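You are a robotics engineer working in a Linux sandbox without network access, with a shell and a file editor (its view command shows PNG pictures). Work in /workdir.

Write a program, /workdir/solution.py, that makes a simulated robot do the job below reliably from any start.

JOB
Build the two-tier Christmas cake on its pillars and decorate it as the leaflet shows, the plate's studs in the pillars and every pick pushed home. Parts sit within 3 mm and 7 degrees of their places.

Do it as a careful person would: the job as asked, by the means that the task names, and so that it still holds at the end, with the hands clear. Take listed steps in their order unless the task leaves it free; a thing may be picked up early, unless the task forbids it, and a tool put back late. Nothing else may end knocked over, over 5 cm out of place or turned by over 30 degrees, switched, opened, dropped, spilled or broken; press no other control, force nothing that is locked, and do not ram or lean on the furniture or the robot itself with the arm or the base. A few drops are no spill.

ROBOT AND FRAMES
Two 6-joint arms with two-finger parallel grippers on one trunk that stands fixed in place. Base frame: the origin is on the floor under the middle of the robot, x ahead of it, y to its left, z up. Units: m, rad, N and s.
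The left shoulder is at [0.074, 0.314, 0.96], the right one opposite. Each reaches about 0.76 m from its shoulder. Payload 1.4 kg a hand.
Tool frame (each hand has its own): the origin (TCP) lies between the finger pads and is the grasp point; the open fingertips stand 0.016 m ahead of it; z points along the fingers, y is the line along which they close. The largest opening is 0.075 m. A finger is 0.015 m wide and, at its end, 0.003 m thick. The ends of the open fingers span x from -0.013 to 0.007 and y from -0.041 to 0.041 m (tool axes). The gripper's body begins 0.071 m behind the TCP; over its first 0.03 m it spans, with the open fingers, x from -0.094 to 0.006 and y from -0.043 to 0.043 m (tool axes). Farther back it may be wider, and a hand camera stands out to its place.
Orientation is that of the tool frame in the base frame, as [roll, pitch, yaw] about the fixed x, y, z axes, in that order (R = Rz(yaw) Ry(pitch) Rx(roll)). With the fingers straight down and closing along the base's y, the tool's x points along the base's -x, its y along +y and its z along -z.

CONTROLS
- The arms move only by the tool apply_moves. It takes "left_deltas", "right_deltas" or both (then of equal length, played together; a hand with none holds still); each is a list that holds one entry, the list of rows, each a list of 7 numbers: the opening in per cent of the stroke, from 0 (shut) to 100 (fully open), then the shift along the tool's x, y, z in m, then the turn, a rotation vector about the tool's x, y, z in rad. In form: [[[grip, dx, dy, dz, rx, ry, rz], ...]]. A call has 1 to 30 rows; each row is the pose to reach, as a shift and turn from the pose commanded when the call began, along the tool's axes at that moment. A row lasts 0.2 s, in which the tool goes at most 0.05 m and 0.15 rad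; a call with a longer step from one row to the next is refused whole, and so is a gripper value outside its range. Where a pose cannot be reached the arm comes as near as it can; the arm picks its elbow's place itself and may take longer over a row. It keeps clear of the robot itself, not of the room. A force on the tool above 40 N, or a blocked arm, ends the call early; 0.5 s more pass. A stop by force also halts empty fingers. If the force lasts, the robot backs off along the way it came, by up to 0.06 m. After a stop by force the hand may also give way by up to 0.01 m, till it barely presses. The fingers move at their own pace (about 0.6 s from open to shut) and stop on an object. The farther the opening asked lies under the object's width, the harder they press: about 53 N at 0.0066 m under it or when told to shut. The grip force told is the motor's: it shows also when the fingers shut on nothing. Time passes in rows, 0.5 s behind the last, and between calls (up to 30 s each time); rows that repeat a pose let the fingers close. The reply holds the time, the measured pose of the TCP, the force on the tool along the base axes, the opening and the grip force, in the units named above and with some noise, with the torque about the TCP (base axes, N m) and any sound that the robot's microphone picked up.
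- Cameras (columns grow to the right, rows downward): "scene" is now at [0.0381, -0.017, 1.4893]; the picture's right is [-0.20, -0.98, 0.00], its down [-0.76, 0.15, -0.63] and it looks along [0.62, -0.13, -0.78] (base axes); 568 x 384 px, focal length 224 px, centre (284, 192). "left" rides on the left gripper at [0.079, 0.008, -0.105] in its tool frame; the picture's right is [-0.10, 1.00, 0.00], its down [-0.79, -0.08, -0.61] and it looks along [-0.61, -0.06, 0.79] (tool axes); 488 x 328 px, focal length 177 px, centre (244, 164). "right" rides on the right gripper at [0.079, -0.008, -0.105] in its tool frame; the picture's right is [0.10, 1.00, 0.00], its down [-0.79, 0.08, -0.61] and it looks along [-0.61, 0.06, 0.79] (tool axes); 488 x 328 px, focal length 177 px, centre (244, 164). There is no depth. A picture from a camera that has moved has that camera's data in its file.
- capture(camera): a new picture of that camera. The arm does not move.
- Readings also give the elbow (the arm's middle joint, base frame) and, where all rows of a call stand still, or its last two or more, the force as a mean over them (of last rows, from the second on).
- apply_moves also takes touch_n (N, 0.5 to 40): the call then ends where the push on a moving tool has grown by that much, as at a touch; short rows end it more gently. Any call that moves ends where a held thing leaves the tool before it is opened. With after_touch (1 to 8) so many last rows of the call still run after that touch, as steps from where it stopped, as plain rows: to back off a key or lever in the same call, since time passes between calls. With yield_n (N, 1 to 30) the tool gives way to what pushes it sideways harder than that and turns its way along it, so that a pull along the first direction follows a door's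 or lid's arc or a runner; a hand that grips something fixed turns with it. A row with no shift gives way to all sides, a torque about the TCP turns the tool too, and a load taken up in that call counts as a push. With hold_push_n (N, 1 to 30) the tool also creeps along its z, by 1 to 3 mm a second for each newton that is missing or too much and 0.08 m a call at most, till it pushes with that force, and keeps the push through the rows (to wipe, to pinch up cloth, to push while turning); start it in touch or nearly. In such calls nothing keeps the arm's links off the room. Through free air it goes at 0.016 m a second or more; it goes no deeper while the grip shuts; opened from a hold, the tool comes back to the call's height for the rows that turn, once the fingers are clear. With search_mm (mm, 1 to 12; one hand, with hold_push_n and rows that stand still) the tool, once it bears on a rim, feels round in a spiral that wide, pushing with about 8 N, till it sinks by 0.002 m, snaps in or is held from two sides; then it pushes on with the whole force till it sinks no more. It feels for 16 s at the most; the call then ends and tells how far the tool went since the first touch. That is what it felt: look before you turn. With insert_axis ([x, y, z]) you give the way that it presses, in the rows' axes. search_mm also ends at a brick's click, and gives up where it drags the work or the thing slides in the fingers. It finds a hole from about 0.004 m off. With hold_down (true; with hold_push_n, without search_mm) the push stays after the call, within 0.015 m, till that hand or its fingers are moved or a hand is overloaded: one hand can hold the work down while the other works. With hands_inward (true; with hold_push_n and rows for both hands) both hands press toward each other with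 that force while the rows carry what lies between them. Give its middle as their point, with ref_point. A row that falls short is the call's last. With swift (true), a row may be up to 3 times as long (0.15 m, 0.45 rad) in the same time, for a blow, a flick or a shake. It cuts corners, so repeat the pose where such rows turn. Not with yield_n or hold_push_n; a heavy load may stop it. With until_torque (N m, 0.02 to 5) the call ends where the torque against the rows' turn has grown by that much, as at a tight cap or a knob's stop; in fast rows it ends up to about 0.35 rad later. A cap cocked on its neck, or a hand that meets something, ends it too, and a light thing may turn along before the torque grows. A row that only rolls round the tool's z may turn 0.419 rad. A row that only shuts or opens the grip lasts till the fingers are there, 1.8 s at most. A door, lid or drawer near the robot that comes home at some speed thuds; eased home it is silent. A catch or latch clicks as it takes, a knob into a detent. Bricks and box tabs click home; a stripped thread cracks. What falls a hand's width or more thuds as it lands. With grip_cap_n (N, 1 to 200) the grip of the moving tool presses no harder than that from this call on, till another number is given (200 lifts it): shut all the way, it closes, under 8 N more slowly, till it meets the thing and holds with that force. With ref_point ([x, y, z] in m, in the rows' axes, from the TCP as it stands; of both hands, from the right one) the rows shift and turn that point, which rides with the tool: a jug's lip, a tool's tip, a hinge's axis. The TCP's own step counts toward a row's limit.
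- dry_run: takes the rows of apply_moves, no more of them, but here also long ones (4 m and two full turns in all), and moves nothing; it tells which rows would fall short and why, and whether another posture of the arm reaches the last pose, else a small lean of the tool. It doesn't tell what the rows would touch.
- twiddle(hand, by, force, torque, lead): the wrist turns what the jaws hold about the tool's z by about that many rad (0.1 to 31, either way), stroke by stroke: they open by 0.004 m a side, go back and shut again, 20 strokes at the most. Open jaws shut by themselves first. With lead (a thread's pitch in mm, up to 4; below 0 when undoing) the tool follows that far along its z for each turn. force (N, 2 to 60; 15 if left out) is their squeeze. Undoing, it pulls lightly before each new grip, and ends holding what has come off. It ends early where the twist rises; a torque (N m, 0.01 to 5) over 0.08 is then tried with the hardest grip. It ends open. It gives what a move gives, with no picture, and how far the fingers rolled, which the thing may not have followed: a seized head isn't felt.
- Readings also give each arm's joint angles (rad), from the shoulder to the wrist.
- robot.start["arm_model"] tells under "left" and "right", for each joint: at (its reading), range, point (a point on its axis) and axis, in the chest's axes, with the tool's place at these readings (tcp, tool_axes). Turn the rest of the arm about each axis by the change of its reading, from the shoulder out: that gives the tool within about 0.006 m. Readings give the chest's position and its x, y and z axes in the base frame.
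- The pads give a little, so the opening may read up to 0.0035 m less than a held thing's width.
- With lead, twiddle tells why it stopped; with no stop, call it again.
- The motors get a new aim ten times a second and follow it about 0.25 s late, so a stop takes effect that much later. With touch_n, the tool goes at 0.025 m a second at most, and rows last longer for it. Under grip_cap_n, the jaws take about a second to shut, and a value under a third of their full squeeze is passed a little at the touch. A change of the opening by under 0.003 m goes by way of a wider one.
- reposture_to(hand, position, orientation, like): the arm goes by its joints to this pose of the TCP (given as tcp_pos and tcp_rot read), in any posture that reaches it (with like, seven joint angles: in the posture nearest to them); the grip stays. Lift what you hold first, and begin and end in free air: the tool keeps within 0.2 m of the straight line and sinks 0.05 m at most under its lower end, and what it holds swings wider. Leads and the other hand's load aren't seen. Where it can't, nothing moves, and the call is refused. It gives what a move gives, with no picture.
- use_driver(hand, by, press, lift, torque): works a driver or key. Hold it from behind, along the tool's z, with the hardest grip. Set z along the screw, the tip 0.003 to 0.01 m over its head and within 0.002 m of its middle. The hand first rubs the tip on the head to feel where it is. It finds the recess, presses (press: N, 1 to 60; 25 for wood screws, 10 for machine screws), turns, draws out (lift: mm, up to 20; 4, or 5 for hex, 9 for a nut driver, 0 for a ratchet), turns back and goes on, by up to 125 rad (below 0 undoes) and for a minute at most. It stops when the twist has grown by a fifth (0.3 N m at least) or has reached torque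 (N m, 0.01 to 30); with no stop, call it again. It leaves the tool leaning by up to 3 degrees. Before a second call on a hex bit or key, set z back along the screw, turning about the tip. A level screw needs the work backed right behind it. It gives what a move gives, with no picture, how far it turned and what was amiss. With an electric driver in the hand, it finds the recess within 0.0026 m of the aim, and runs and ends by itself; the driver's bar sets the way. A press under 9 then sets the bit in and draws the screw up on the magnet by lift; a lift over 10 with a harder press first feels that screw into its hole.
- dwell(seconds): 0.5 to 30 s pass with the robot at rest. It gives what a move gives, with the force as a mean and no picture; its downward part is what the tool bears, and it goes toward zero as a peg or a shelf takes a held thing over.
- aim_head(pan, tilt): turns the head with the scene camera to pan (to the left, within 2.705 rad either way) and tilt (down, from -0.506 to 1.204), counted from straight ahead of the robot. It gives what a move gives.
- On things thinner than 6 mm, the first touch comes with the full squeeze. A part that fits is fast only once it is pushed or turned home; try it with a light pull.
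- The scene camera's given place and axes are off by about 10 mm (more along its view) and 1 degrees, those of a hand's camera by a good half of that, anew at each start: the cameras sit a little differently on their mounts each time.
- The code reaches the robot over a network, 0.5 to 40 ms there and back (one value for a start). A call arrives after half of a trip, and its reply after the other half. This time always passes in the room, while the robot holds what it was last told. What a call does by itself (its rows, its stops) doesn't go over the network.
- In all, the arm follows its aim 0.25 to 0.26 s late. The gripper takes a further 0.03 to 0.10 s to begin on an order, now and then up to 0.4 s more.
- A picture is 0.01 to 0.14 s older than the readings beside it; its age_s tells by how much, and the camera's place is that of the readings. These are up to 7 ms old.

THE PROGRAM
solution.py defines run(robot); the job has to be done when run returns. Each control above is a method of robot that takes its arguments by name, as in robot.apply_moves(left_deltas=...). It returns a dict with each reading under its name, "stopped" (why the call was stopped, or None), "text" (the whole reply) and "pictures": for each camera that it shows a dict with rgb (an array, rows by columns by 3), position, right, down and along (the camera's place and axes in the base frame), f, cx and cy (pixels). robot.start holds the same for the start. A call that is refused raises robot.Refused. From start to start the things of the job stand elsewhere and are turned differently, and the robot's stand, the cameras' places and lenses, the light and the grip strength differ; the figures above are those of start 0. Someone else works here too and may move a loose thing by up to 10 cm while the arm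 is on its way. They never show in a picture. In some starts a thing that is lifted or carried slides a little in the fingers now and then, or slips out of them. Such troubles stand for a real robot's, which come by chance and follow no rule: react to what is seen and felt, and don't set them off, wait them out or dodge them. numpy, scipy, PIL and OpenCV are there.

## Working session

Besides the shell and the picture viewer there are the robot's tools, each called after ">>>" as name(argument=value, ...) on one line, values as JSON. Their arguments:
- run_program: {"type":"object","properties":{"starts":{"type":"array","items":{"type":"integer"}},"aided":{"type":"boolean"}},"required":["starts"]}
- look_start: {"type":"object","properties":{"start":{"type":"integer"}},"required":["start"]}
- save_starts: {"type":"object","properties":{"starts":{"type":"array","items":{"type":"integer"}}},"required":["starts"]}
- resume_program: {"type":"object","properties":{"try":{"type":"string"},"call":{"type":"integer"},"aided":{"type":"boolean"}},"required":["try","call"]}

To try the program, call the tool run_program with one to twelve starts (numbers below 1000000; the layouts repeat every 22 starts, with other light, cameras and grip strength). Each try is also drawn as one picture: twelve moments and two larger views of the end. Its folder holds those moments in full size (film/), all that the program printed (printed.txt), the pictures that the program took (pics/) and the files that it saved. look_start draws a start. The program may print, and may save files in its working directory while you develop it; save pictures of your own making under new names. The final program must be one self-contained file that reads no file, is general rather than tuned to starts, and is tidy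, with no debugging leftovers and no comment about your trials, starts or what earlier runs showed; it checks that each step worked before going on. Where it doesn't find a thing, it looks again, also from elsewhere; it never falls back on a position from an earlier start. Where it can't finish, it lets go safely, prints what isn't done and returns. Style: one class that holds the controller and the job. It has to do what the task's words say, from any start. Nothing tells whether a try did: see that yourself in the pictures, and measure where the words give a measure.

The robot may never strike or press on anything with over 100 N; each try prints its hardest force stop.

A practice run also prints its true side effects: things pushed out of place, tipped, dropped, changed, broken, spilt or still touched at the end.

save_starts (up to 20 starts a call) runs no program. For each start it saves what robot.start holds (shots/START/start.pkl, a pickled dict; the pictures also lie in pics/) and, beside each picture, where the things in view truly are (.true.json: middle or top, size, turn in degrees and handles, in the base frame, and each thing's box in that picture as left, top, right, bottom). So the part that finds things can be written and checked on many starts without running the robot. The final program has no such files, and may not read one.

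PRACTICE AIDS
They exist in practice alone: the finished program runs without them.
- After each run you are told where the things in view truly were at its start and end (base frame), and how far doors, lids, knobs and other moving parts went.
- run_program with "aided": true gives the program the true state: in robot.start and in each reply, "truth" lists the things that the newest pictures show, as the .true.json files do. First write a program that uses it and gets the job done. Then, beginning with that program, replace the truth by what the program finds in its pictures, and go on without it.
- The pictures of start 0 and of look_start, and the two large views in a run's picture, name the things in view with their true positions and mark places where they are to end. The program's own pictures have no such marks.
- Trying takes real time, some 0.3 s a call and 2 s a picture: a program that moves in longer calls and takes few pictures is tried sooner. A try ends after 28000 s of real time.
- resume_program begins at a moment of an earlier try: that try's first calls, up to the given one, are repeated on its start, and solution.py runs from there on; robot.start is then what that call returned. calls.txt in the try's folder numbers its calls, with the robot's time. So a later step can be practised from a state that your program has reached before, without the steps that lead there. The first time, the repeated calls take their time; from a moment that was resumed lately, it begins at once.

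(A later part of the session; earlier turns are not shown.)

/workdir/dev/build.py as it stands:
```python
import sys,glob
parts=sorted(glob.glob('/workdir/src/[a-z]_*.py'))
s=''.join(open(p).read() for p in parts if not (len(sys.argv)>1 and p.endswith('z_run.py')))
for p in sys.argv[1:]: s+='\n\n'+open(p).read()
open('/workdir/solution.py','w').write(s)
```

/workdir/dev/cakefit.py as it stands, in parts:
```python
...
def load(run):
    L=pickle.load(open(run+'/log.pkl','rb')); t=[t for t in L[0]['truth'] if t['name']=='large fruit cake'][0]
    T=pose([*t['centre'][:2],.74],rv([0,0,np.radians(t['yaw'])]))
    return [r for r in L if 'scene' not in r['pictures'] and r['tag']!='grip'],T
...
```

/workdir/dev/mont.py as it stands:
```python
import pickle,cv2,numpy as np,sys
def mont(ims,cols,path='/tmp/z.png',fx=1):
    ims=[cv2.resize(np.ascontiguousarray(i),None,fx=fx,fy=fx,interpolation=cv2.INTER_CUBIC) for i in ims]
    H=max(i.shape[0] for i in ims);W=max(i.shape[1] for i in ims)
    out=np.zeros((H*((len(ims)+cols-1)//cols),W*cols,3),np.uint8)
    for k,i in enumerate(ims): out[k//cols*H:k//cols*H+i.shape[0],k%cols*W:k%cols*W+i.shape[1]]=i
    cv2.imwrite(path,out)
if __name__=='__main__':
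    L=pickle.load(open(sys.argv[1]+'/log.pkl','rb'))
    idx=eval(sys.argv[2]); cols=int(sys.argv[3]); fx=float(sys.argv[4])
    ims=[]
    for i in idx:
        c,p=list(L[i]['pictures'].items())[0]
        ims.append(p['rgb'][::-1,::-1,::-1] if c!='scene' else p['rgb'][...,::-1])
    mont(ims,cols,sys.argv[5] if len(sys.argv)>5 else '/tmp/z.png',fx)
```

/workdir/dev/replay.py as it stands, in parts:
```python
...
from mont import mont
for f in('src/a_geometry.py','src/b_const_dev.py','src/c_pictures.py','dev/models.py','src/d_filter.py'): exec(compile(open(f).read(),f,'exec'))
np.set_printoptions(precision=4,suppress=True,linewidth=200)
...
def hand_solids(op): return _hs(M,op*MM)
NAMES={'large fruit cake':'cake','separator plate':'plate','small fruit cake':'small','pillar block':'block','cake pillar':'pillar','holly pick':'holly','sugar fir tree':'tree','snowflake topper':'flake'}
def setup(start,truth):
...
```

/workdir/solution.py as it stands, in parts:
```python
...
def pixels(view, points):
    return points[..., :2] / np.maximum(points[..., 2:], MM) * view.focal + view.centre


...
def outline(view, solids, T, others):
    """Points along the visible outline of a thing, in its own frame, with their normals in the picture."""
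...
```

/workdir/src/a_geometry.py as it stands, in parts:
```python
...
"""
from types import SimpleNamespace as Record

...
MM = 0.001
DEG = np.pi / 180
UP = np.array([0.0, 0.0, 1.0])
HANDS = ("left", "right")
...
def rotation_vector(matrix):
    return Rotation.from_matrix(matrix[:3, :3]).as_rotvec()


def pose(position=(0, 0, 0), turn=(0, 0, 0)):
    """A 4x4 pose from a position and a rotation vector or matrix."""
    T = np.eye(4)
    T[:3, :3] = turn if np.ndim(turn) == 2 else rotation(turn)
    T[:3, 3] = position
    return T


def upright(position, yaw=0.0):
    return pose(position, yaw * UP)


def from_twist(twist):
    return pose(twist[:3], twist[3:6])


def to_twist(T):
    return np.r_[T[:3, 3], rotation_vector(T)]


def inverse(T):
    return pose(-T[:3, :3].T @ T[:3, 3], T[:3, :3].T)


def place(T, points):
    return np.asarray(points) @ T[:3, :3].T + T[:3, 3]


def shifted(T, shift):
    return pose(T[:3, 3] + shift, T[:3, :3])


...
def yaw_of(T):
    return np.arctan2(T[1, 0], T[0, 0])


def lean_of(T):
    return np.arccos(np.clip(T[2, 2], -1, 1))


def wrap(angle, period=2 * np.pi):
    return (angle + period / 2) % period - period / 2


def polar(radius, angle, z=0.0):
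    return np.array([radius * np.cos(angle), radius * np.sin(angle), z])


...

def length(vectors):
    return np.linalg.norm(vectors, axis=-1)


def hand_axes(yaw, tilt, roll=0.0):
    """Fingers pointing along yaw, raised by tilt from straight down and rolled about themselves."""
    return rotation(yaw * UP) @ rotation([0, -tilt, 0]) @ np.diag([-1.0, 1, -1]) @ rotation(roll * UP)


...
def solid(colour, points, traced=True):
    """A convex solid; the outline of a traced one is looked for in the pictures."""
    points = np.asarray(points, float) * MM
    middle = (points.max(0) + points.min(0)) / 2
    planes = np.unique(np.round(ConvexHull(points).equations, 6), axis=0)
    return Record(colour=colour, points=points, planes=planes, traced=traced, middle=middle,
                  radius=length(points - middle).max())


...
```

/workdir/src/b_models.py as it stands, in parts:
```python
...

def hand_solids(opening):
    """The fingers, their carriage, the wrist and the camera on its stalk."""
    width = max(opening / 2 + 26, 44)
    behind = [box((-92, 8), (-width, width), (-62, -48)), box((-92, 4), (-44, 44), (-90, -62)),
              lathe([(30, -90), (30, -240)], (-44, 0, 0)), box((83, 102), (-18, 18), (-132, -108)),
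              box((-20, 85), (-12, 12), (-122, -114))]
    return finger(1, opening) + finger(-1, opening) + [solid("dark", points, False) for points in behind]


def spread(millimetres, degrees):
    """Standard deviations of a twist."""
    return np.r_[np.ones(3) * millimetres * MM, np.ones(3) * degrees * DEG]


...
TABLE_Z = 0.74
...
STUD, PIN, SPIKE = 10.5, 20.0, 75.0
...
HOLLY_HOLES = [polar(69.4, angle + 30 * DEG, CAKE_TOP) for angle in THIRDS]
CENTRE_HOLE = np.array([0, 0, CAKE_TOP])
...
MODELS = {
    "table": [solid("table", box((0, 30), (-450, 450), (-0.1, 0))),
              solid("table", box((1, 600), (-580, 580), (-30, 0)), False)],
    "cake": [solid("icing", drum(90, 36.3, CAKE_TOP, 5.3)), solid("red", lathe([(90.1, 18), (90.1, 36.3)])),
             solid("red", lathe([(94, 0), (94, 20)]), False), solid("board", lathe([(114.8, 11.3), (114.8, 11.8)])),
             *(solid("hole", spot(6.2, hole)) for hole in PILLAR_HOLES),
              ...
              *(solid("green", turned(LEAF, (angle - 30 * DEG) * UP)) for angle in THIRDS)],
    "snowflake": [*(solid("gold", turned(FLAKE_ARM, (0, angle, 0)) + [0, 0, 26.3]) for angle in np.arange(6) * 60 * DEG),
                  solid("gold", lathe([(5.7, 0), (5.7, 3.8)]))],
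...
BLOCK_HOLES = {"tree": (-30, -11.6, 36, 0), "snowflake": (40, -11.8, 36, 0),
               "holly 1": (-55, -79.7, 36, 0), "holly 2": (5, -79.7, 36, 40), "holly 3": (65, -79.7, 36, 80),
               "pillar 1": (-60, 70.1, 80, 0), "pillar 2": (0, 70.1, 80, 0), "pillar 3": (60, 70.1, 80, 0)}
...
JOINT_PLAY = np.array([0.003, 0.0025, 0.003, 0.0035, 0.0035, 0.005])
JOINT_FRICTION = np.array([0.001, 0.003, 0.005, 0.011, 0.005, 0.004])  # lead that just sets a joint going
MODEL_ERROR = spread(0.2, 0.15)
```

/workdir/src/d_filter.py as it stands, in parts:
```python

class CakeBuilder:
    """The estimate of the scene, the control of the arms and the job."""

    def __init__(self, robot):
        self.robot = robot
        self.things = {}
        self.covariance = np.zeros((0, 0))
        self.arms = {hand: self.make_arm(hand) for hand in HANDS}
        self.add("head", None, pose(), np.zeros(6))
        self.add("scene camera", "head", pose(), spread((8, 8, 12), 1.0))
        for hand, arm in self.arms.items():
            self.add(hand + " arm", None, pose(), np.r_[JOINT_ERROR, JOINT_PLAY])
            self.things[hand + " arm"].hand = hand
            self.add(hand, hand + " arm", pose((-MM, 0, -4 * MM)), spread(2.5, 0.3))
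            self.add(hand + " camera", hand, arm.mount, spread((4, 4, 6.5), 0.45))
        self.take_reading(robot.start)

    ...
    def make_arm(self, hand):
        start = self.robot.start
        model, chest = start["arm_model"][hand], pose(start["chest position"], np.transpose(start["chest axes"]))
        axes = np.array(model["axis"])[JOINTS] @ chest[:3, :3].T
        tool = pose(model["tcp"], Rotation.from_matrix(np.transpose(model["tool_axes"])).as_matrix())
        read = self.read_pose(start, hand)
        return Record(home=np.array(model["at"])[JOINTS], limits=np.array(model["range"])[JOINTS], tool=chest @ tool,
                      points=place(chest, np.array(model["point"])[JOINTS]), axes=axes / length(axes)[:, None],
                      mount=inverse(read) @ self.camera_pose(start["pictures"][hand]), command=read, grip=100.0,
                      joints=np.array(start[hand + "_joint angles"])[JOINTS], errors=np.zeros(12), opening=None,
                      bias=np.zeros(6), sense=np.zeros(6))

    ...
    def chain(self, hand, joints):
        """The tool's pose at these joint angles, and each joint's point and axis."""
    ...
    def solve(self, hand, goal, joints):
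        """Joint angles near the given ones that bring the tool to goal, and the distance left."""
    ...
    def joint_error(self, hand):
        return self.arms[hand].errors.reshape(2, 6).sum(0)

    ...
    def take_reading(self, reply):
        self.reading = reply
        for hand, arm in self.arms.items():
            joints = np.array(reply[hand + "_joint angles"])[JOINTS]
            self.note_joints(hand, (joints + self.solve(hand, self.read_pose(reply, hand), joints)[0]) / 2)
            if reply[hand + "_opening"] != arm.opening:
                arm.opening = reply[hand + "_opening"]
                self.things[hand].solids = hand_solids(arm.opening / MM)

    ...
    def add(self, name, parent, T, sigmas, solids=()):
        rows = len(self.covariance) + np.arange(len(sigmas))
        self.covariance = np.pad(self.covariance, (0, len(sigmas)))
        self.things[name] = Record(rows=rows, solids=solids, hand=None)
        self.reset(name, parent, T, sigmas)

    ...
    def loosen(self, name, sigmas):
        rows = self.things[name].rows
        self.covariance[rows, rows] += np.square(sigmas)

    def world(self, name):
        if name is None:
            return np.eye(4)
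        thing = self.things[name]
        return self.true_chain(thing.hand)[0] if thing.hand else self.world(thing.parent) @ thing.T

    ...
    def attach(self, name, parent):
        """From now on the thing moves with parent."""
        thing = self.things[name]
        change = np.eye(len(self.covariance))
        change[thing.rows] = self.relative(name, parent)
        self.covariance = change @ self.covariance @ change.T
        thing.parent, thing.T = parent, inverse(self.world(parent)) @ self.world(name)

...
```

View /tmp/z.png

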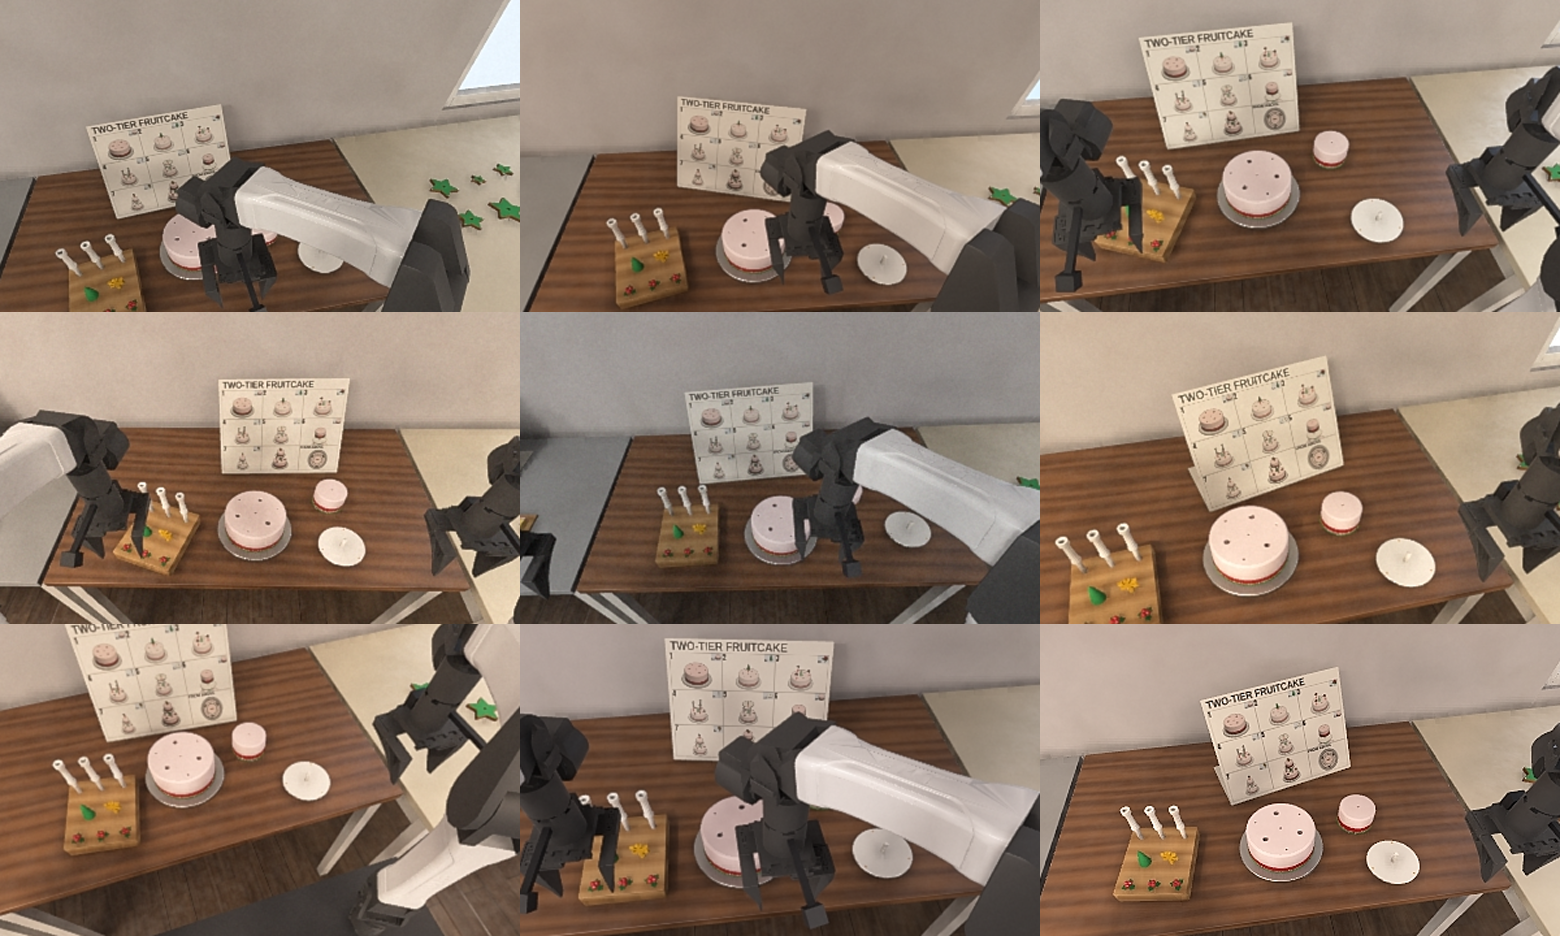

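```bash
cd /workdir && python3 - <<'E'
import pickle,numpy as np
np.set_printoptions(precision=3,suppress=True,linewidth=200)
s=pickle.load(open('shots/5/start.pkl','rb'))
print(s.keys())
for k,v in s['arm_model']['left'].items(): print(k,np.array(v))
E
tail -5 runs/011_start5/printed.txt; head -5 runs/011_start5/calls.txt; sed -n 1,60p runs/004_start5/solution.py | head -80; ls runs/004_start5/pics | head
```

```text
dict_keys(['stopped', 'text', 'time', 'left_tcp_pos', 'left_tcp_rot', 'left_force', 'left_moment', 'left_opening', 'left_finger_force', 'left_joint angles', 'left_elbow', 'right_tcp_pos', 'right_tcp_rot', 'right_force', 'right_moment', 'right_opening', 'right_finger_force', 'right_joint angles', 'right_elbow', 'chest position', 'chest axes', 'head pan, tilt', 'pictures', 'arm_model'])
at [-0.7    0.08   0.     1.704  1.358  1.579 -0.689]
range [[-2.583  3.019]
 [-1.536  2.059]
 [ 0.     0.   ]
 [ 0.035  3.054]
 [-1.536  1.536]
 [ 0.035  3.107]
 [-2.059  2.059]]
point [[ 0.06   0.3   -0.041]
 [ 0.075  0.313  0.   ]
 [ 0.075  0.313  0.   ]
 [ 0.091  0.326  0.263]
 [ 0.284  0.489  0.27 ]
 [ 0.314  0.514  0.196]
 [ 0.284  0.489  0.161]]
axis [[ 0.     0.    -1.   ]
 [-0.644  0.765  0.   ]
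 [ 0.     0.     0.   ]
 [-0.644  0.765  0.   ]
 [-0.644  0.765  0.   ]
 [ 0.765  0.644 -0.   ]
 [ 0.006 -0.006  1.   ]]
slides [False False False False False False False]
tcp [0.239 0.489 0.03 ]
tool_axes [[-1.    -0.011  0.005]
 [-0.011  1.     0.006]
 [-0.006  0.006 -1.   ]]
left dither xy [ 2.1  1.6  1.9  1.6] z [ 3.5  2.7  3.3  2.3]
right plain xy [ 2.3  1.1  1.0  1.3] z [ 1.5  1.2  0.9  0.9]
right comp xy [ 0.8  0.7  0.6  0.9] z [ 2.5  0.8  0.7  1.3]
right slow xy [ 1.2  0.9  1.0  1.0] z [ 1.2  0.9  0.7  0.7]
right dither xy [ 1.5  2.0  1.9  2.1] z [ 2.2  2.4  1.6  2.5]
1 5.6 s apply_moves
2 7.9 s apply_moves
3 10.2 s apply_moves
4 12.6 s apply_moves
5 14.9 s apply_moves
import numpy as np, pickle, cv2
from scipy.spatial.transform import Rotation as Rot
np.set_printoptions(precision=4,suppress=True,linewidth=200)
def rv(v): return Rot.from_rotvec(v).as_matrix()
def logr(R): return Rot.from_matrix(R).as_rotvec()
def tool(yaw,tilt): return rv([0,0,yaw])@rv([0,-tilt,0])@np.diag([-1.,1,-1])
D=np.radians
class B:
    def __init__(s,robot):
        s.r=robot; s.last=robot.start; s.cmd={}; s.grip={'left':100,'right':100}; s.log=[]
        for h in('left','right'): s.cmd[h]=s.pose(h)
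    def pose(s,h): return np.array(s.last[h+'_tcp_pos']),Rot.from_euler('xyz',s.last[h+'_tcp_rot']).as_matrix()
    def rows(s,h,p,R,g,n):
        p0,R0=s.cmd[h]; d=R0.T@(np.array(p)-p0); w=logr(R0.T@R)
        return [[g,*map(float,d*k/n),*map(float,w*k/n)] for k in range(1,n+1)]
    def go(s,h,p,R=None,g=None,step=.04,hold=0,show=False,**kw):
        p=np.array(p,float)
        if R is None: R=s.cmd[h][1]
        if g is not None: s.grip[h]=g
        p0,R0=s.cmd[h]
        n=int(max(1,np.ceil(np.linalg.norm(p-p0)/step),np.ceil(np.linalg.norm(logr(R0.T@R))/.13)))
        rows=s.rows(h,p,R,s.grip[h],n); rows+=[rows[-1]]*hold
        s.last=s.r.apply_moves(**{h+'_deltas':[rows]},**kw)
        s.cmd[h]=(p,R)
        a,b=s.pose(h)
        print(h,'goal',p,'err',(a-p)*1e3,np.degrees(logr(b@R.T)),'F',s.last[h+'_force'],s.last['stopped'],list(s.last['pictures']) if s.last.get('pictures') else '')
        if show: print(s.last['text'])
        return s.last
    def cap(s,c,tag=''):
        r=s.r.capture(camera=c); r['tag']=tag; r['cmd']=dict(s.cmd); s.log.append(r); return r
    def save(s): pickle.dump(s.log,open('log.pkl','wb'))
BASE={'left':np.array([.06,.3]),'right':np.array([.06,-.3])}
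def polar(h,yaw,r,z): return [BASE[h][0]+r*np.cos(yaw),BASE[h][1]+r*np.sin(yaw),z]
def at(h,xy,back,z,tilt,dyaw=0):
    d=np.array(xy)-BASE[h]; y=np.arctan2(d[1],d[0])+D(dyaw)
    return [xy[0]-back*np.cos(y),xy[1]-back*np.sin(y),z],tool(y,D(tilt))
def run(robot):
    b=B(robot); h='right'
    b.go(h,polar(h,D(0),.45,1.0),tool(0,D(50)))
    b.go(h,polar(h,D(11),.68,.95),tool(D(11),D(60)))
    for y,rr,z,ty,t in((11,.70,.87,11,60),(10,.72,.85,0,68),(11,.70,.85,25,65),(11,.715,.84,11,66)):
        b.go(h,polar(h,D(y),rr,z),tool(D(ty),D(t))); b.cap(h,'leaf')
    b.go(h,polar(h,D(11),.68,.95),tool(D(11),D(60)))
    b.go(h,*at(h,(.564,-.054),.08,.92,20)); b.cap(h,'cake')
    b.go(h,*at(h,(.564,-.054),.03,.87,30)); b.cap(h,'cake')
    b.go(h,*at(h,(.564,-.054),.08,.92,20))
    b.go(h,*at(h,(.627,-.3),.05,.87,25)); b.cap(h,'small')
    b.go(h,*at(h,(.627,-.3),.0,.83,45)); b.cap(h,'small')
    b.go(h,*at(h,(.627,-.3),.03,.80,55)); b.cap(h,'small')
    b.go(h,*at(h,(.627,-.3),.05,.87,25))
    b.go(h,*at(h,(.463,-.41),0,.86,0)); b.cap(h,'plate')
    b.go(h,*at(h,(.463,-.41),0,.80,20)); b.cap(h,'plate')
    b.go(h,*at(h,(.463,-.41),-.02,.80,55)); b.cap(h,'plate')
    b.go(h,*at(h,(.463,-.41),0.02,.78,55)); b.cap(h,'plate')
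    b.go(h,*at(h,(.463,-.41),0,.95,20))
    h='left'
    b.go(h,*at(h,(.435,.248),0,.95,10)); b.cap(h,'block')
    b.go(h,*at(h,(.435,.248),0,.82,10)); b.cap(h,'block')
    b.go(h,*at(h,(.435,.248),-.03,.85,45)); b.cap(h,'block')
    b.go(h,*at(h,(.435,.248),-.04,.83,60)); b.cap(h,'block')
000_left.json
000_left.png
000_right.json
000_right.png
000_scene.json
000_scene.png
004_right.json
004_right.png
007_right.json
007_right.png
```

```bash
cd /workdir && python3 - <<'E'
import re
p='src/a_geometry.py'; s=open(p).read()
s=s.replace('''def length(vectors):''','''def eased(count):
    """Shares of a way for a move of count rows that starts and ends softly."""
    shares = np.arange(1, count + 1) / count
    return shares ** 2 * (3 - 2 * shares)


def length(vectors):''')
s=s.replace('''    planes = np.unique(np.round(ConvexHull(points).equations, 6), axis=0)
    return Record(colour=colour, points=points, planes=planes, traced=traced, middle=middle,
                  radius=length(points - middle).max())
''','''    hull = ConvexHull(points)
    return Record(colour=colour, points=points, planes=np.unique(np.round(hull.equations, 6), axis=0), traced=traced,
                  middle=middle, radius=length(points - middle).max(), faces=points[hull.simplices], area=hull.area)


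def skin(solids):
    """Points scattered over the surface of solids, some millimetres apart."""
    random, points = np.random.default_rng(0), []
    for body in solids:
        areas = length(np.cross(body.faces[:, 1] - body.faces[:, 0], body.faces[:, 2] - body.faces[:, 0]))
        count = int(min(body.area / (4 * MM) ** 2, 300))
        faces = body.faces[random.choice(len(areas), count, p=areas / areas.sum())]
        points += [body.points, np.einsum("nk,nki->ni", random.dirichlet([0.6] * 3, count), faces)]
    return np.vstack(points)


def distance_to(solids, points, most):
    """About the least distance from points to solids, up to most; negative inside."""
    for body in solids:
        near = points[length(points - body.middle) < body.radius + most]
        if len(near):
            most = min(most, (near @ body.planes[:, :3].T + body.planes[:, 3]).max(1).min())
    return most
''')
open(p,'w').write(s)
p='src/b_models.py'; s=open(p).read()
s=s.replace("JOINT_FRICTION = np.array([0.001, 0.003, 0.005, 0.011, 0.005, 0.004])","JOINT_FRICTION = np.array([0.0003, 0.0025, 0.001, 0.010, 0.0045, 0.0035])")
s=s.replace('''def hand_solids(opening):''','''@lru_cache(maxsize=None)
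def hand_solids(opening):''')
s=s.replace('''def spread(millimetres''','''@lru_cache(maxsize=None)
def hand_skin(opening):
    return skin(hand_solids(opening))


def spread(millimetres''')
open(p,'w').write(s)
p='src/a_geometry.py'; s=open(p).read()
s=s.replace("from types import","from functools import lru_cache\nfrom itertools import product\nfrom types import")
open(p,'w').write(s)
p='src/d_filter.py'; s=open(p).read()
s=s.replace("hand_solids(arm.opening / MM)","hand_solids(round(arm.opening / MM, 1))")
s=s.replace('''class CakeBuilder:''','''class Trouble(Exception):
    """A step did not go as it should."""


class CakeBuilder:''')
s=s.replace("bias=np.zeros(6), sense=np.zeros(6))","bias=np.zeros(6), sense=np.zeros(6), load=None)")
s+='''
    def look(self, *cameras):
        """Takes a picture with each camera and fits all things to it; tells which were found and missed."""
        found = {}
        for camera in cameras:
            view = self.make_view(camera, self.robot.capture(camera=camera)["pictures"][camera])
            names = [name for name, thing in self.things.items() if thing.solids and name not in HANDS]
            for name in [hand for hand in HANDS if hand == camera] + names:
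                seen = self.observe(view, name)
                if seen is not None:
                    found[name] = found.get(name, False) or seen
        return found
'''
open(p,'w').write(s)
E
cat > src/e_motion.py <<'E'

    # ------------------------------------------------------------ moving

    def joints_for(self, hand, goal):
        """Motor angles that put the hand truly at goal, or None where that is out of easy reach."""
        arm = self.arms[hand]
        flange = goal @ inverse(self.things[hand].T)
        outward = place(flange, (0, 0, -0.19)) - arm.points[0]
        if length(outward) > 0.62:
            return None
        near = np.array([-np.arctan2(outward[1], outward[0]), 0.6, 1.5, 0.2, np.pi / 2, 0])
        joints, miss = self.solve(hand, flange, near)
        motors = joints - self.joint_error(hand)
        points = self.chain(hand, motors)[1]
        stretch = length(points[3] - points[1]) / (length(points[2] - points[1]) + length(points[3] - points[2]))
        inside = np.minimum(motors - arm.limits[:, 0], arm.limits[:, 1] - motors).min()
        return motors if miss < 1e-4 and stretch < 0.985 and inside > 0.05 else None

    def hand_at(self, hand, motors):
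        return self.chain(hand, motors + self.joint_error(hand))[0] @ self.things[hand].T

    def play(self, hand, poses, **options):
        """Commands the poses as rows; False if the robot stopped on the way."""
        arm, rows, before = self.arms[hand], [], self.arms[hand].command
        for T in poses:
            step = to_twist(inverse(before) @ T)
            count = int(max(length(step[:3]) / 0.048, length(step[3:]) / 0.14)) + 1
            rows += [before @ from_twist(step * (k + 1) / count) for k in range(count)]
            before = T
        for first in range(0, len(rows), 30):
            part = rows[first:first + 30]
            deltas = [[arm.grip, *map(float, to_twist(inverse(arm.command) @ T))] for T in part]
            self.take_reading(self.robot.apply_moves(**{hand + "_deltas": [deltas]}, **options))
            arm.command = part[-1]
            if self.reading["stopped"]:
                arm.command = self.chain(hand, arm.joints)[0]
                return False
        return True

    def send(self, hand, path, still=3, **options):
        """Takes the motors through a list of joint angles, leading each joint by what its friction needs."""
        arm, poses = self.arms[hand], []
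        old_lead = self.solve(hand, arm.command, arm.joints)[0] - arm.joints
        shares = np.r_[eased(6), np.ones(len(path))]
        for joints, step, share in zip(path, np.diff([arm.joints, *path], axis=0), shares):
            arm.sense = np.clip(arm.sense + step / 0.001, -1, 1)
            lead = share * (arm.bias + arm.sense * JOINT_FRICTION) + (1 - share) * old_lead
            poses.append(self.chain(hand, joints + lead)[0])
        return self.play(hand, poses + poses[-1:] * still, **options)

    def straight(self, hand, goal, step):
        """Motor angles along the straight way to goal, about a step apart."""
        start, path, near = self.world(hand), [], self.arms[hand].joints
        shift, turn = goal[:3, 3] - start[:3, 3], rotation_vector(inverse(start) @ goal)
        for share in eased(8 + int(max(length(shift), 0.3 * length(turn)) / step)):
            flange = shifted(start, share * shift) @ pose(turn=share * turn) @ inverse(self.things[hand].T)
            near, miss = self.solve(hand, flange, near)
            if miss > 3 * MM:
                raise Trouble(f"the {hand} hand cannot reach that far")
            path.append(near - self.joint_error(hand))
        return path

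    def slide(self, hand, goal, step=0.01, **options):
        """Moves straight toward goal, maybe in contact; returns how far the hand stays from it."""
        self.send(hand, self.straight(hand, goal, step), **options)
        return goal[:3, 3] - self.world(hand)[:3, 3]

    def glide(self, hand, path):
        """Follows a path in free air and learns what the soft joints fall short by."""
        arm = self.arms[hand]
        if not self.send(hand, path):
            raise Trouble(f"the {hand} arm was stopped: {self.reading['stopped']}")
        arm.bias = np.clip(arm.bias + 0.7 * (path[-1] - arm.joints), -0.04, 0.04)

    def settle(self, hand, goal, within=1.0 * MM, tries=3):
        for _ in range(tries):
            self.glide(hand, self.straight(hand, goal, 0.015))
            if length(goal[:3, 3] - self.world(hand)[:3, 3]) < within:
                return

    def set_grip(self, hand, opening, force=None):
        """Opens or shuts the fingers to a width in m."""
        arm = self.arms[hand]
        arm.grip = float(np.clip(opening / 0.075 * 100, 0, 100))
        self.play(hand, [arm.command] * (8 if force else 2), **({"grip_cap_n": force} if force else {}))

    # ------------------------------------------------------------ keeping clear

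    def gap(self, points, skip, most=0.04):
        for name, thing in self.things.items():
            if thing.solids and name not in skip:
                most = distance_to(thing.solids, place(inverse(self.world(name)), points), most)
        return most

    def room(self, hand, T, opening=None, skip=()):
        """The free room round a hand and its load if the hand were at T."""
        arm = self.arms[hand]
        points = hand_skin(round((opening or arm.opening) / MM))
        if arm.load:
            points = np.vstack([points, place(self.things[arm.load].T, skin(self.things[arm.load].solids))])
        return self.gap(place(T, points), (hand, arm.load, *skip))

    def raised(self, hand, T, height):
        """Motor angles for the hand above T, drawn toward the shoulder as far as that needs."""
        inward = (self.arms[hand].points[0] - T[:3, 3]) * [1, 1, 0]
        for pull in np.arange(0, 0.2, 0.02):
            joints = self.joints_for(hand, shifted(T, max(height - T[2, 3], 0) * UP + pull * inward / length(inward)))
            if joints is not None:
                return joints
        return None

    def way(self, hand, corners):
        path = []
        for first, second in zip(corners, corners[1:]):
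            span = length((self.hand_at(hand, second) - self.hand_at(hand, first))[:3, 3])
            span = max(span, 0.3 * abs(second - first).max())
            if span > MM or second is corners[-1]:
                path += [first + share * (second - first) for share in eased(6 + int(span / 0.028))]
        return path

    def travel(self, hand, goal):
        """Goes to goal on the lowest way that keeps clear of everything."""
        start, end, here = self.arms[hand].joints, self.joints_for(hand, goal), self.world(hand)
        if end is None:
            raise Trouble(f"the {hand} hand cannot reach that far")
        ends = [(T[:3, 3], self.room(hand, T) - 3 * MM) for T in (here, goal)]
        best = Record(path=None, lack=0.015)
        for height in (None, 0.9, 0.94, 0.98, 1.02, 1.06, 1.1, 1.15):
            via = [self.raised(hand, T, height) for T in (here, goal)] if height else []
            if any(joints is None for joints in via):
                continue
            path, lack = self.way(hand, [start, *via, end]), 0
            for T in (self.hand_at(hand, joints) for joints in path):
                wanted = min(0.03, *(room + 0.2 * length(T[:3, 3] - point) for point, room in ends))
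                lack = max(lack, wanted - self.room(hand, T))
                if lack > best.lack:
                    break
            if lack < best.lack:
                best = Record(path=path, lack=lack)
            if lack <= 0:
                break
        if best.path is None:
            raise Trouble(f"there is no clear way for the {hand} hand")
        self.glide(hand, best.path)

    def outward(self, hand, point):
        """The bearing of a point from the arm's base."""
        x, y, _ = point - self.arms[hand].points[0]
        return np.arctan2(y, x)

    def park(self, hand):
        side = 1 if hand == "left" else -1
        self.travel(hand, pose((0.3, 0.52 * side, 1.06), hand_axes(0.7 * side, 10 * DEG)))

    def watch(self, hand, point, busy):
        """Brings a hand's camera to look across at point, clear of the other hand's poses listed in busy."""
        side = 1 if hand == "left" else -1
        mount = self.things[hand + " camera"].T[:3, 3]
        for distance, swing, tilt in product((0.22, 0.26, 0.3, 0.36), (40, 25, 10), (30, 40, 50, 60)):
            bearing = self.outward(hand, point) - side * swing * DEG
            axes = hand_axes(bearing + side * 35 * DEG, tilt * DEG)
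            T = pose(point + distance * polar(-0.85, bearing, 0.53) - axes @ mount, axes)
            if self.joints_for(hand, T) is not None and self.room(hand, T, skip=HANDS) > 0.03:
                points = place(T, hand_skin(round(self.arms[hand].opening / MM)))
                if all(distance_to(hand_solids(60), place(inverse(B), points), 0.05) > 0.04 for B in busy):
                    return self.travel(hand, T)
        return self.park(hand)
E
cat > dev/harness.py <<'E'
import os, pickle, time
np.set_printoptions(precision=1, suppress=True, linewidth=200, formatter={'float': lambda x: '%.1f' % x})
TRUE = {'large fruit cake': 'cake', 'separator plate': 'plate', 'small fruit cake': 'small cake', 'pillar block': 'block',
        'cake pillar': 'pillar', 'holly pick': 'holly', 'sugar fir tree': 'tree', 'snowflake topper': 'snowflake'}


class Spy:
    def __init__(s, robot): s.r = robot; s.start = robot.start; s.Refused = robot.Refused; s.calls = 0; s.truth = robot.start.get('truth'); s.log = []
    def __getattr__(s, n):
        def call(**k):
            s.calls += 1
            r = getattr(s.r, n)(**k)
            if 'truth' in r: s.truth = r['truth']
            if r.get('stopped'): print('   [call %d stopped: %s]' % (s.calls, r['stopped']))
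            t = r.get('text', '')
            for w in ('sound', 'click', 'thud', 'hear'):
                if w in t:
                    print('   [call %d text: %s]' % (s.calls, [l for l in t.splitlines() if w in l])); break
            s.log.append((n, k, r))
            return r
        return call


def draw(b, view, fits={}, k=3):
    im = cv2.resize((255 * (view.image / 255) ** .8)[..., ::-1].astype('u1'), None, fx=k, fy=k, interpolation=cv2.INTER_CUBIC)
    C = inverse(b.world(view.camera))
    for name, t in b.things.items():
        if not t.solids: continue
        others = [(x.solids, C @ b.world(o)) for o, x in b.things.items() if o != name and x.solids]
        l = outline(view, t.solids, C @ b.world(name), others)
        for u in pixels(view, place(C @ b.world(name), l.points)): cv2.circle(im, tuple(((u + .5) * k).astype(int)), 1, (255, 0, 0), -1)
    return im[::-1, ::-1] if view.camera != 'scene camera' else im


class Dev(CakeBuilder):
    verbose = True
    def __init__(s, robot):
        s.shots = 0; s.notes = ''; s.states = []
        super().__init__(Spy(robot))
    def make_view(s, camera, picture):
        s.view = super().make_view(camera, picture); return s.view
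    def fit(s, view, name):
        r = super().fit(view, name)
        if r is not None: s.notes += ' %s:%d/%.2f/%.1f' % (name.replace(' ', ''), r.count, r.support, r.surprise)
        return r
    def observe(s, view, name):
        r = super().observe(view, name)
        if r is False: s.notes += '!'
        return r
    def look(s, *cameras):
        found = {}
        for c in cameras:
            s.notes = ''
            state = pickle.dumps(({n: (t.parent, t.T, t.rows) for n, t in s.things.items()}, s.covariance, s.arms))
            for n, v in super().look(c).items(): found[n] = found.get(n, False) or v
            s.states.append((state, c, s.robot.log[-1][2]['pictures'][c], s.robot.truth))
            if s.verbose: print('  #%d c%d %s%s' % (s.shots, s.robot.calls, c, s.notes))
            cv2.imwrite('o%03d.jpg' % s.shots, draw(s, s.view)); s.shots += 1
        return found
    def truth_of(s, name):
        T = s.world(name); c = [t for t in s.robot.truth or [] if name.startswith(TRUE.get(t['name'], '?'))]
        if not c: return None
        t = min(c, key=lambda t: length(np.array(t['centre']) - T[:3, 3]))
        P = np.vstack([x.points for x in s.things[name].solids]); mid = (P.max(0) + P.min(0)) / 2
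        return 'true %s tilt %s yaw %s | est %s lean %.1f yaw %.0f' % (t['centre'], t['tilt'], t['yaw'], ' '.join('%.4f' % v for v in place(T, mid)), lean_of(T) / DEG, yaw_of(T) / DEG)
    def cheat(s):
        for h in HANDS: s.park(h)
        s.robot.capture(camera='scene')
        tr = {TRUE[t['name']]: t for t in s.robot.truth if t['name'] in TRUE}
        for k in ('cake', 'block', 'plate', 'small cake'):
            t = tr[k]
            s.add(k, None, upright([*t['centre'][:2], TABLE_Z + (k == 'plate') * STUD * MM], t['yaw'] * DEG), spread((1, 1, .2), (.05, .05, 1)), MODELS[k])
        s.add('table', None, upright((.32, 0, TABLE_Z)), spread((30, 0, .1), (.01, .01, 1)), MODELS['table'])
        s.stock()
    def save(s): pickle.dump(s.states, open('states.pkl', 'wb'))
E
cat > src/g_job.py <<'E'

    # ------------------------------------------------------------ the job

    def stock(self):
        for name, (x, y, z, yaw) in BLOCK_HOLES.items():
            self.add(name, "block", upright(np.array([x, y, z]) * MM, yaw * DEG), spread((0.7, 0.7, 0.3), (1, 1, 2)),
                     MODELS[name.split()[0]])

    def plan(self, name, target):
        """The best hand, grasp (in the part's frame) and final pose for taking a part to target."""
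        kind, source = KINDS[name.split()[0]], self.world(name)
        options = []
        for hand, tilt, turn in product(HANDS, np.arange(15, 71, 5) * DEG, np.arange(0, 360, kind.grip_period) * DEG):
            axes = hand_axes(turn + kind.grip_yaw * DEG, tilt)
            grasp = pose(kind.height * MM * UP - axes @ np.array(kind.pad) * MM, axes)
            askew = abs(wrap(yaw_of(source) + turn + kind.grip_yaw * DEG - self.outward(hand, source[:3, 3])))
            for spin in np.arange(0, 360, kind.period) * DEG if askew < 65 * DEG else ():
                final = target @ upright((0, 0, 0), spin)
                across = abs(wrap(yaw_of(final) + turn + kind.grip_yaw * DEG - self.outward(hand, target[:3, 3])))
                if across < 65 * DEG:
                    options.append(Record(hand=hand, grasp=grasp, final=final, tilt=tilt,
                                          cost=tilt + 0.7 * (askew ** 2 + across ** 2)))
        best, known = None, {}

        def room(hand, T, rise):
            key = hand, T.round(4).tobytes()
            if key not in known:
                reached = all(self.joints_for(hand, shifted(T, z * UP)) is not None for z in (0, rise))
                known[key] = self.room(hand, T, kind.opening * MM, (name, *HANDS)) if reached else -1
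            return known[key]

        for option in sorted(options, key=lambda option: option.cost):
            if best and option.cost > best.cost:
                break
            least = room(option.hand, source @ option.grasp, (kind.draw + 15) * MM)
            if least > MM:
                least = min(least, room(option.hand, option.final @ option.grasp, (kind.pin + 15) * MM))
                option.cost += 60 * max(0.012 - least, 0)
                option.least = least
                if least > MM and (best is None or option.cost < best.cost):
                    best = option
        if best is None:
            raise Trouble(f"no hand can take the {name} to its place")
        return best

    def pick(self, name, plan):
        hand, kind = plan.hand, KINDS[name.split()[0]]
        self.set_grip(hand, kind.opening * MM)
        self.travel(hand, shifted(self.world(name) @ plan.grasp @ pose((0, 0, -0.035)), 0.02 * UP))
        for back in (0.03, 0.012, 0.0):
            self.look(hand)
            self.settle(hand, shifted(self.world(name) @ plan.grasp @ pose((0, 0, -0.7 * back)), 0.5 * back * UP))
        self.look(hand)
        print('at grasp', to_twist(inverse(self.world(name) @ plan.grasp) @ self.world(hand)) * [1e3, 1e3, 1e3, 57, 57, 57], self.truth_of(name))
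        self.set_grip(hand, 0, kind.force)
        print('opening', self.arms[hand].opening, self.reading[hand + '_finger_force'])
        self.attach(name, hand)
        self.arms[hand].load = name
        self.loosen(name, spread(1.0, 2.0))
        self.look(hand)
        print('lag', self.slide(hand, shifted(self.world(hand), (kind.draw + 15) * MM * UP), 0.005) * 1e3, self.arms[hand].opening)
        self.loosen(name, spread(1.0, 2.0))
        self.look(hand)
        print('in hand', to_twist(plan.grasp @ self.things[name].T) * [1e3, 1e3, 1e3, 57, 57, 57], self.truth_of(name))

    def insert(self, name, plan, carrier):
        hand, kind = plan.hand, KINDS[name.split()[0]]
        other = HANDS[hand == "left"]
        seat = inverse(self.world(carrier)) @ plan.final

        def goal(height):
            return self.world(carrier) @ seat @ pose(height * MM * UP) @ inverse(self.things[name].T)

        def miss():
            T = inverse(self.world(carrier) @ seat) @ self.world(name)
            print('   tip', place(T, -kind.pin * MM * UP) * 1e3, 'seat', T[:3, 3] * 1e3, 'lean', rotation_vector(T) / DEG, self.reading[hand + '_force'], self.truth_of(name))
            return place(T, -kind.pin * MM * UP)

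        self.watch(other, place(plan.final, 0.02 * UP), [goal(0), goal(kind.pin + 15)])
        self.travel(hand, goal(kind.pin + 15))
        for height in (8, 4, 3, 3, 3, 3):
            self.look(hand, other)
            tip = miss()
            if length(tip[:2]) < 0.7 * MM and tip[2] < 5 * MM:
                break
            self.settle(hand, goal(kind.pin + height), 0.6 * MM)
        for height in (kind.pin - 6, kind.pin / 2, 3, -4):
            print('lag', self.slide(hand, goal(height), 0.004) * 1e3)
            self.loosen(name, spread(0.3, 0.5))
            self.look(hand, other)
            miss()
        self.slide(hand, self.world(hand))
        self.attach(name, carrier)
        self.arms[hand].load = None
        self.set_grip(hand, kind.opening * MM)
        self.settle(hand, shifted(self.world(hand) @ pose((0, 0, -0.025)), 0.025 * UP), 3 * MM)
        self.loosen(name, spread(1.0, 2.0))
        self.look(hand, other)
        miss()
E
cat >> src/b_models.py <<'E'

# How a part is held: the point pad of the hand goes to a height on the part's axis, the fingers pointing along
# grip_yaw or any grip_period further. The part looks the same every period. draw frees it from where it stands.
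KINDS = {
    "tree": Record(height=22, pad=(0, 0, 0), opening=46, force=15, pin=PIN, draw=PIN, grip_yaw=0, grip_period=10, period=10),
    "holly": Record(height=10.5, pad=(2, 0, 11), opening=44, force=15, pin=PIN, draw=PIN, grip_yaw=0, grip_period=60, period=10),
    "pillar": Record(height=56, pad=(0, 0, 0), opening=42, force=25, pin=SPIKE, draw=31, grip_yaw=0, grip_period=10, period=10),
    "snowflake": Record(height=26, pad=(0, 0, 0), opening=58, force=15, pin=PIN, draw=PIN, grip_yaw=90, grip_period=180, period=10),
    "plate": Record(height=27, pad=(0, 0, 0), opening=36, force=30, pin=STUD, draw=STUD, grip_yaw=0, grip_period=10, period=120),
}
E
cat > /tmp/t1.py <<'E'
def run(robot):
    b = Dev(robot)
    try:
        b.cheat()
        for name, hole in (('tree', CENTRE_HOLE), ('holly 1', HOLLY_HOLES[2])):
            t0 = time.time(); plan = b.plan(name, b.world('cake') @ pose(hole * MM))
            print(name, plan.hand, plan.tilt / DEG, plan.least, time.time() - t0)
            b.pick(name, plan); b.insert(name, plan, 'cake')
    finally:
        b.save()
E
python3 dev/build.py dev/harness.py /tmp/t1.py && python3 -c "
import ast;ast.parse(open('solution.py').read())"
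```

```text
(no output)
```

>>> run_program(starts=[5], aided=true)

```text
start 5: the program crashed; ended at 0 s after 0 calls; force stops 0; side effects: none; picture: runs/012_start5/film.png
truly, at the start (base frame, m): large fruit cake middle [0.564, -0.054, 0.783], turned -108.0 degrees; cake pillar middle [0.577, 0.324, 0.817], turned -85.0 degrees; holly pick middle [0.431, 0.306, 0.773], turned -85.0 degrees; cake pillar middle [0.582, 0.264, 0.817], turned -85.0 degrees; holly pick middle [0.435, 0.248, 0.773], turned -45.0 degrees; cake pillar middle [0.587, 0.204, 0.817], turned -85.0 degrees; holly pick middle [0.438, 0.189, 0.773], turned -5.0 degrees; sugar fir tree middle [0.498, 0.287, 0.792], turned -85.0 degrees; separator plate middle [0.463, -0.41, 0.763], turned -98.0 degrees; small fruit cake middle [0.627, -0.3, 0.77], turned -74.0 degrees; snowflake topper middle [0.504, 0.217, 0.789], turned -85.0 degrees; pillar block middle [0.512, 0.258, 0.758], turned -85.0 degrees
truly, at the end (base frame, m): large fruit cake middle [0.564, -0.054, 0.783], turned -108.0 degrees; cake pillar middle [0.577, 0.324, 0.817], turned -85.0 degrees; holly pick middle [0.431, 0.306, 0.773], turned -85.0 degrees; cake pillar middle [0.582, 0.264, 0.817], turned -85.0 degrees; holly pick middle [0.435, 0.248, 0.773], turned -45.0 degrees; cake pillar middle [0.587, 0.204, 0.817], turned -85.0 degrees; holly pick middle [0.438, 0.189, 0.773], turned -5.0 degrees; sugar fir tree middle [0.498, 0.287, 0.792], turned -85.0 degrees; separator plate middle [0.463, -0.41, 0.763], turned -98.0 degrees; small fruit cake middle [0.627, -0.3, 0.77], turned -74.0 degrees; snowflake topper middle [0.504, 0.217, 0.789], turned -85.0 degrees; pillar block middle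 [0.512, 0.258, 0.758], turned -85.0 degrees
Traceback (most recent call last):
  File "solution.py", line 990, in run
    b.cheat()
    ~~~~~~~^^
  File "solution.py", line 976, in cheat
    for h in HANDS: s.park(h)
                    ~~~~~~^^^
  File "solution.py", line 794, in park
    self.travel(hand, pose((0.3, 0.52 * side, 1.06), hand_axes(0.7 * side, 10 * DEG)))
    ~~~~~~~~~~~^^^^^^^^^^^^^^^^^^^^^^^^^^^^^^^^^^^^^^^^^^^^^^^^^^^^^^^^^^^^^^^^^^^^^^^
  File "solution.py", line 766, in travel
    raise Trouble(f"the {hand} hand cannot reach that far")
<run_path>.Trouble: the left hand cannot reach that far
```

```bash
cd /workdir && cat > dev/off.py <<'E'
import sys,pickle,json,glob,time,os; sys.path.insert(0,'/workdir/dev')
from mont import mont
for f in sorted(glob.glob('/workdir/src/[a-y]_*.py'))[:3]: exec(compile(open(f).read(),f,'exec'))
exec(compile(''.join(open(f).read() for f in sorted(glob.glob('/workdir/src/[a-y]_*.py'))[3:]),'cls','exec'))
exec(open('/workdir/dev/harness.py').read())
def fresh(start): return CakeBuilder(Record(start=pickle.load(open(f'/workdir/shots/{start}/start.pkl','rb'))))
def truths(start): return json.load(open(f'/workdir/shots/{start}/pics/000_scene.true.json'))['things']
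def restore(run,i,start=None):
    S=pickle.load(open(f'/workdir/runs/{run}/states.pkl','rb')) if isinstance(run,str) else run
    state,c,pic,truth=S[i]; things,cov,arms=pickle.loads(state); b=fresh(0); b.arms=arms; b.covariance=cov
    for n,(p,T,rows) in things.items():
        k=n if n in MODELS else n.split()[0]
        b.things[n]=Record(parent=p,T=T,rows=rows,hand=n[:-4] if n.endswith(' arm') else None,solids=hand_solids(round(arms[n].opening/MM,1)) if n in HANDS else MODELS.get(k,()))
    return b,b.make_view(c,pic),truth
E
python3 - <<'E'
exec(open('/workdir/dev/off.py').read())
b=fresh(5)
for tilt in (0,10,20,30,40,50,60,70,80,90):
    s='%2d '%tilt
    for z in (.76,.83,.9,.95,1.0,1.05,1.1,1.15):
        ok=[r for r in np.arange(.1,.8,.01) if b.joints_for('left',pose((.06+r,.3,z),hand_axes(0,tilt*DEG))) is not None]
        s+=' %.2f:%s'%(z,'%.2f-%.2f'%(min(ok),max(ok)) if ok else '   --    ')
    print(s)
E
```

```text
 0  0.76:0.10-0.48 0.83:0.10-0.47 0.90:0.10-0.45 0.95:0.10-0.41 1.00:0.12-0.34 1.05:   --     1.10:   --     1.15:   --    
10  0.76:0.11-0.52 0.83:0.10-0.51 0.90:0.10-0.49 0.95:0.10-0.47 1.00:0.10-0.43 1.05:0.17-0.34 1.10:   --     1.15:   --    
20  0.76:0.16-0.56 0.83:0.10-0.55 0.90:0.10-0.53 0.95:0.10-0.51 1.00:0.10-0.48 1.05:0.12-0.44 1.10:0.22-0.35 1.15:   --    
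30  0.76:0.20-0.60 0.83:0.12-0.60 0.90:0.10-0.58 0.95:0.10-0.56 1.00:0.10-0.53 1.05:0.10-0.49 1.10:0.14-0.45 1.15:0.24-0.35
40  0.76:0.24-0.64 0.83:0.20-0.64 0.90:0.10-0.62 0.95:0.12-0.60 1.00:0.13-0.58 1.05:0.13-0.55 1.10:0.13-0.50 1.15:0.15-0.45
50  0.76:0.27-0.68 0.83:0.26-0.67 0.90:0.15-0.66 0.95:0.15-0.65 1.00:0.15-0.62 1.05:0.15-0.60 1.10:0.15-0.56 1.15:0.15-0.51
60  0.76:0.33-0.70 0.83:0.30-0.71 0.90:0.23-0.70 0.95:0.17-0.69 1.00:0.17-0.67 1.05:0.17-0.64 1.10:0.17-0.61 1.15:0.17-0.57
70  0.76:0.43-0.72 0.83:0.33-0.73 0.90:0.31-0.73 0.95:0.21-0.72 1.00:0.18-0.70 1.05:0.18-0.68 1.10:0.18-0.66 1.15:0.18-0.62
80  0.76:0.52-0.74 0.83:0.46-0.75 0.90:0.34-0.75 0.95:0.31-0.74 1.00:0.22-0.73 1.05:0.19-0.72 1.10:0.19-0.70 1.15:0.19-0.67
90  0.76:0.59-0.73 0.83:0.56-0.75 0.90:0.48-0.76 0.95:0.35-0.76 1.00:0.31-0.75 1.05:0.22-0.74 1.10:0.19-0.73 1.15:0.19-0.70
```

```bash
cd /workdir && sed -i 's/pose((0.3, 0.52 \* side, 1.06), hand_axes(0.7 \* side, 10 \* DEG))/pose((0.3, 0.52 * side, 1.04), hand_axes(0.7 * side, 25 * DEG))/' src/e_motion.py && python3 dev/build.py dev/harness.py /tmp/t1.py
```

```text
(no output)
```

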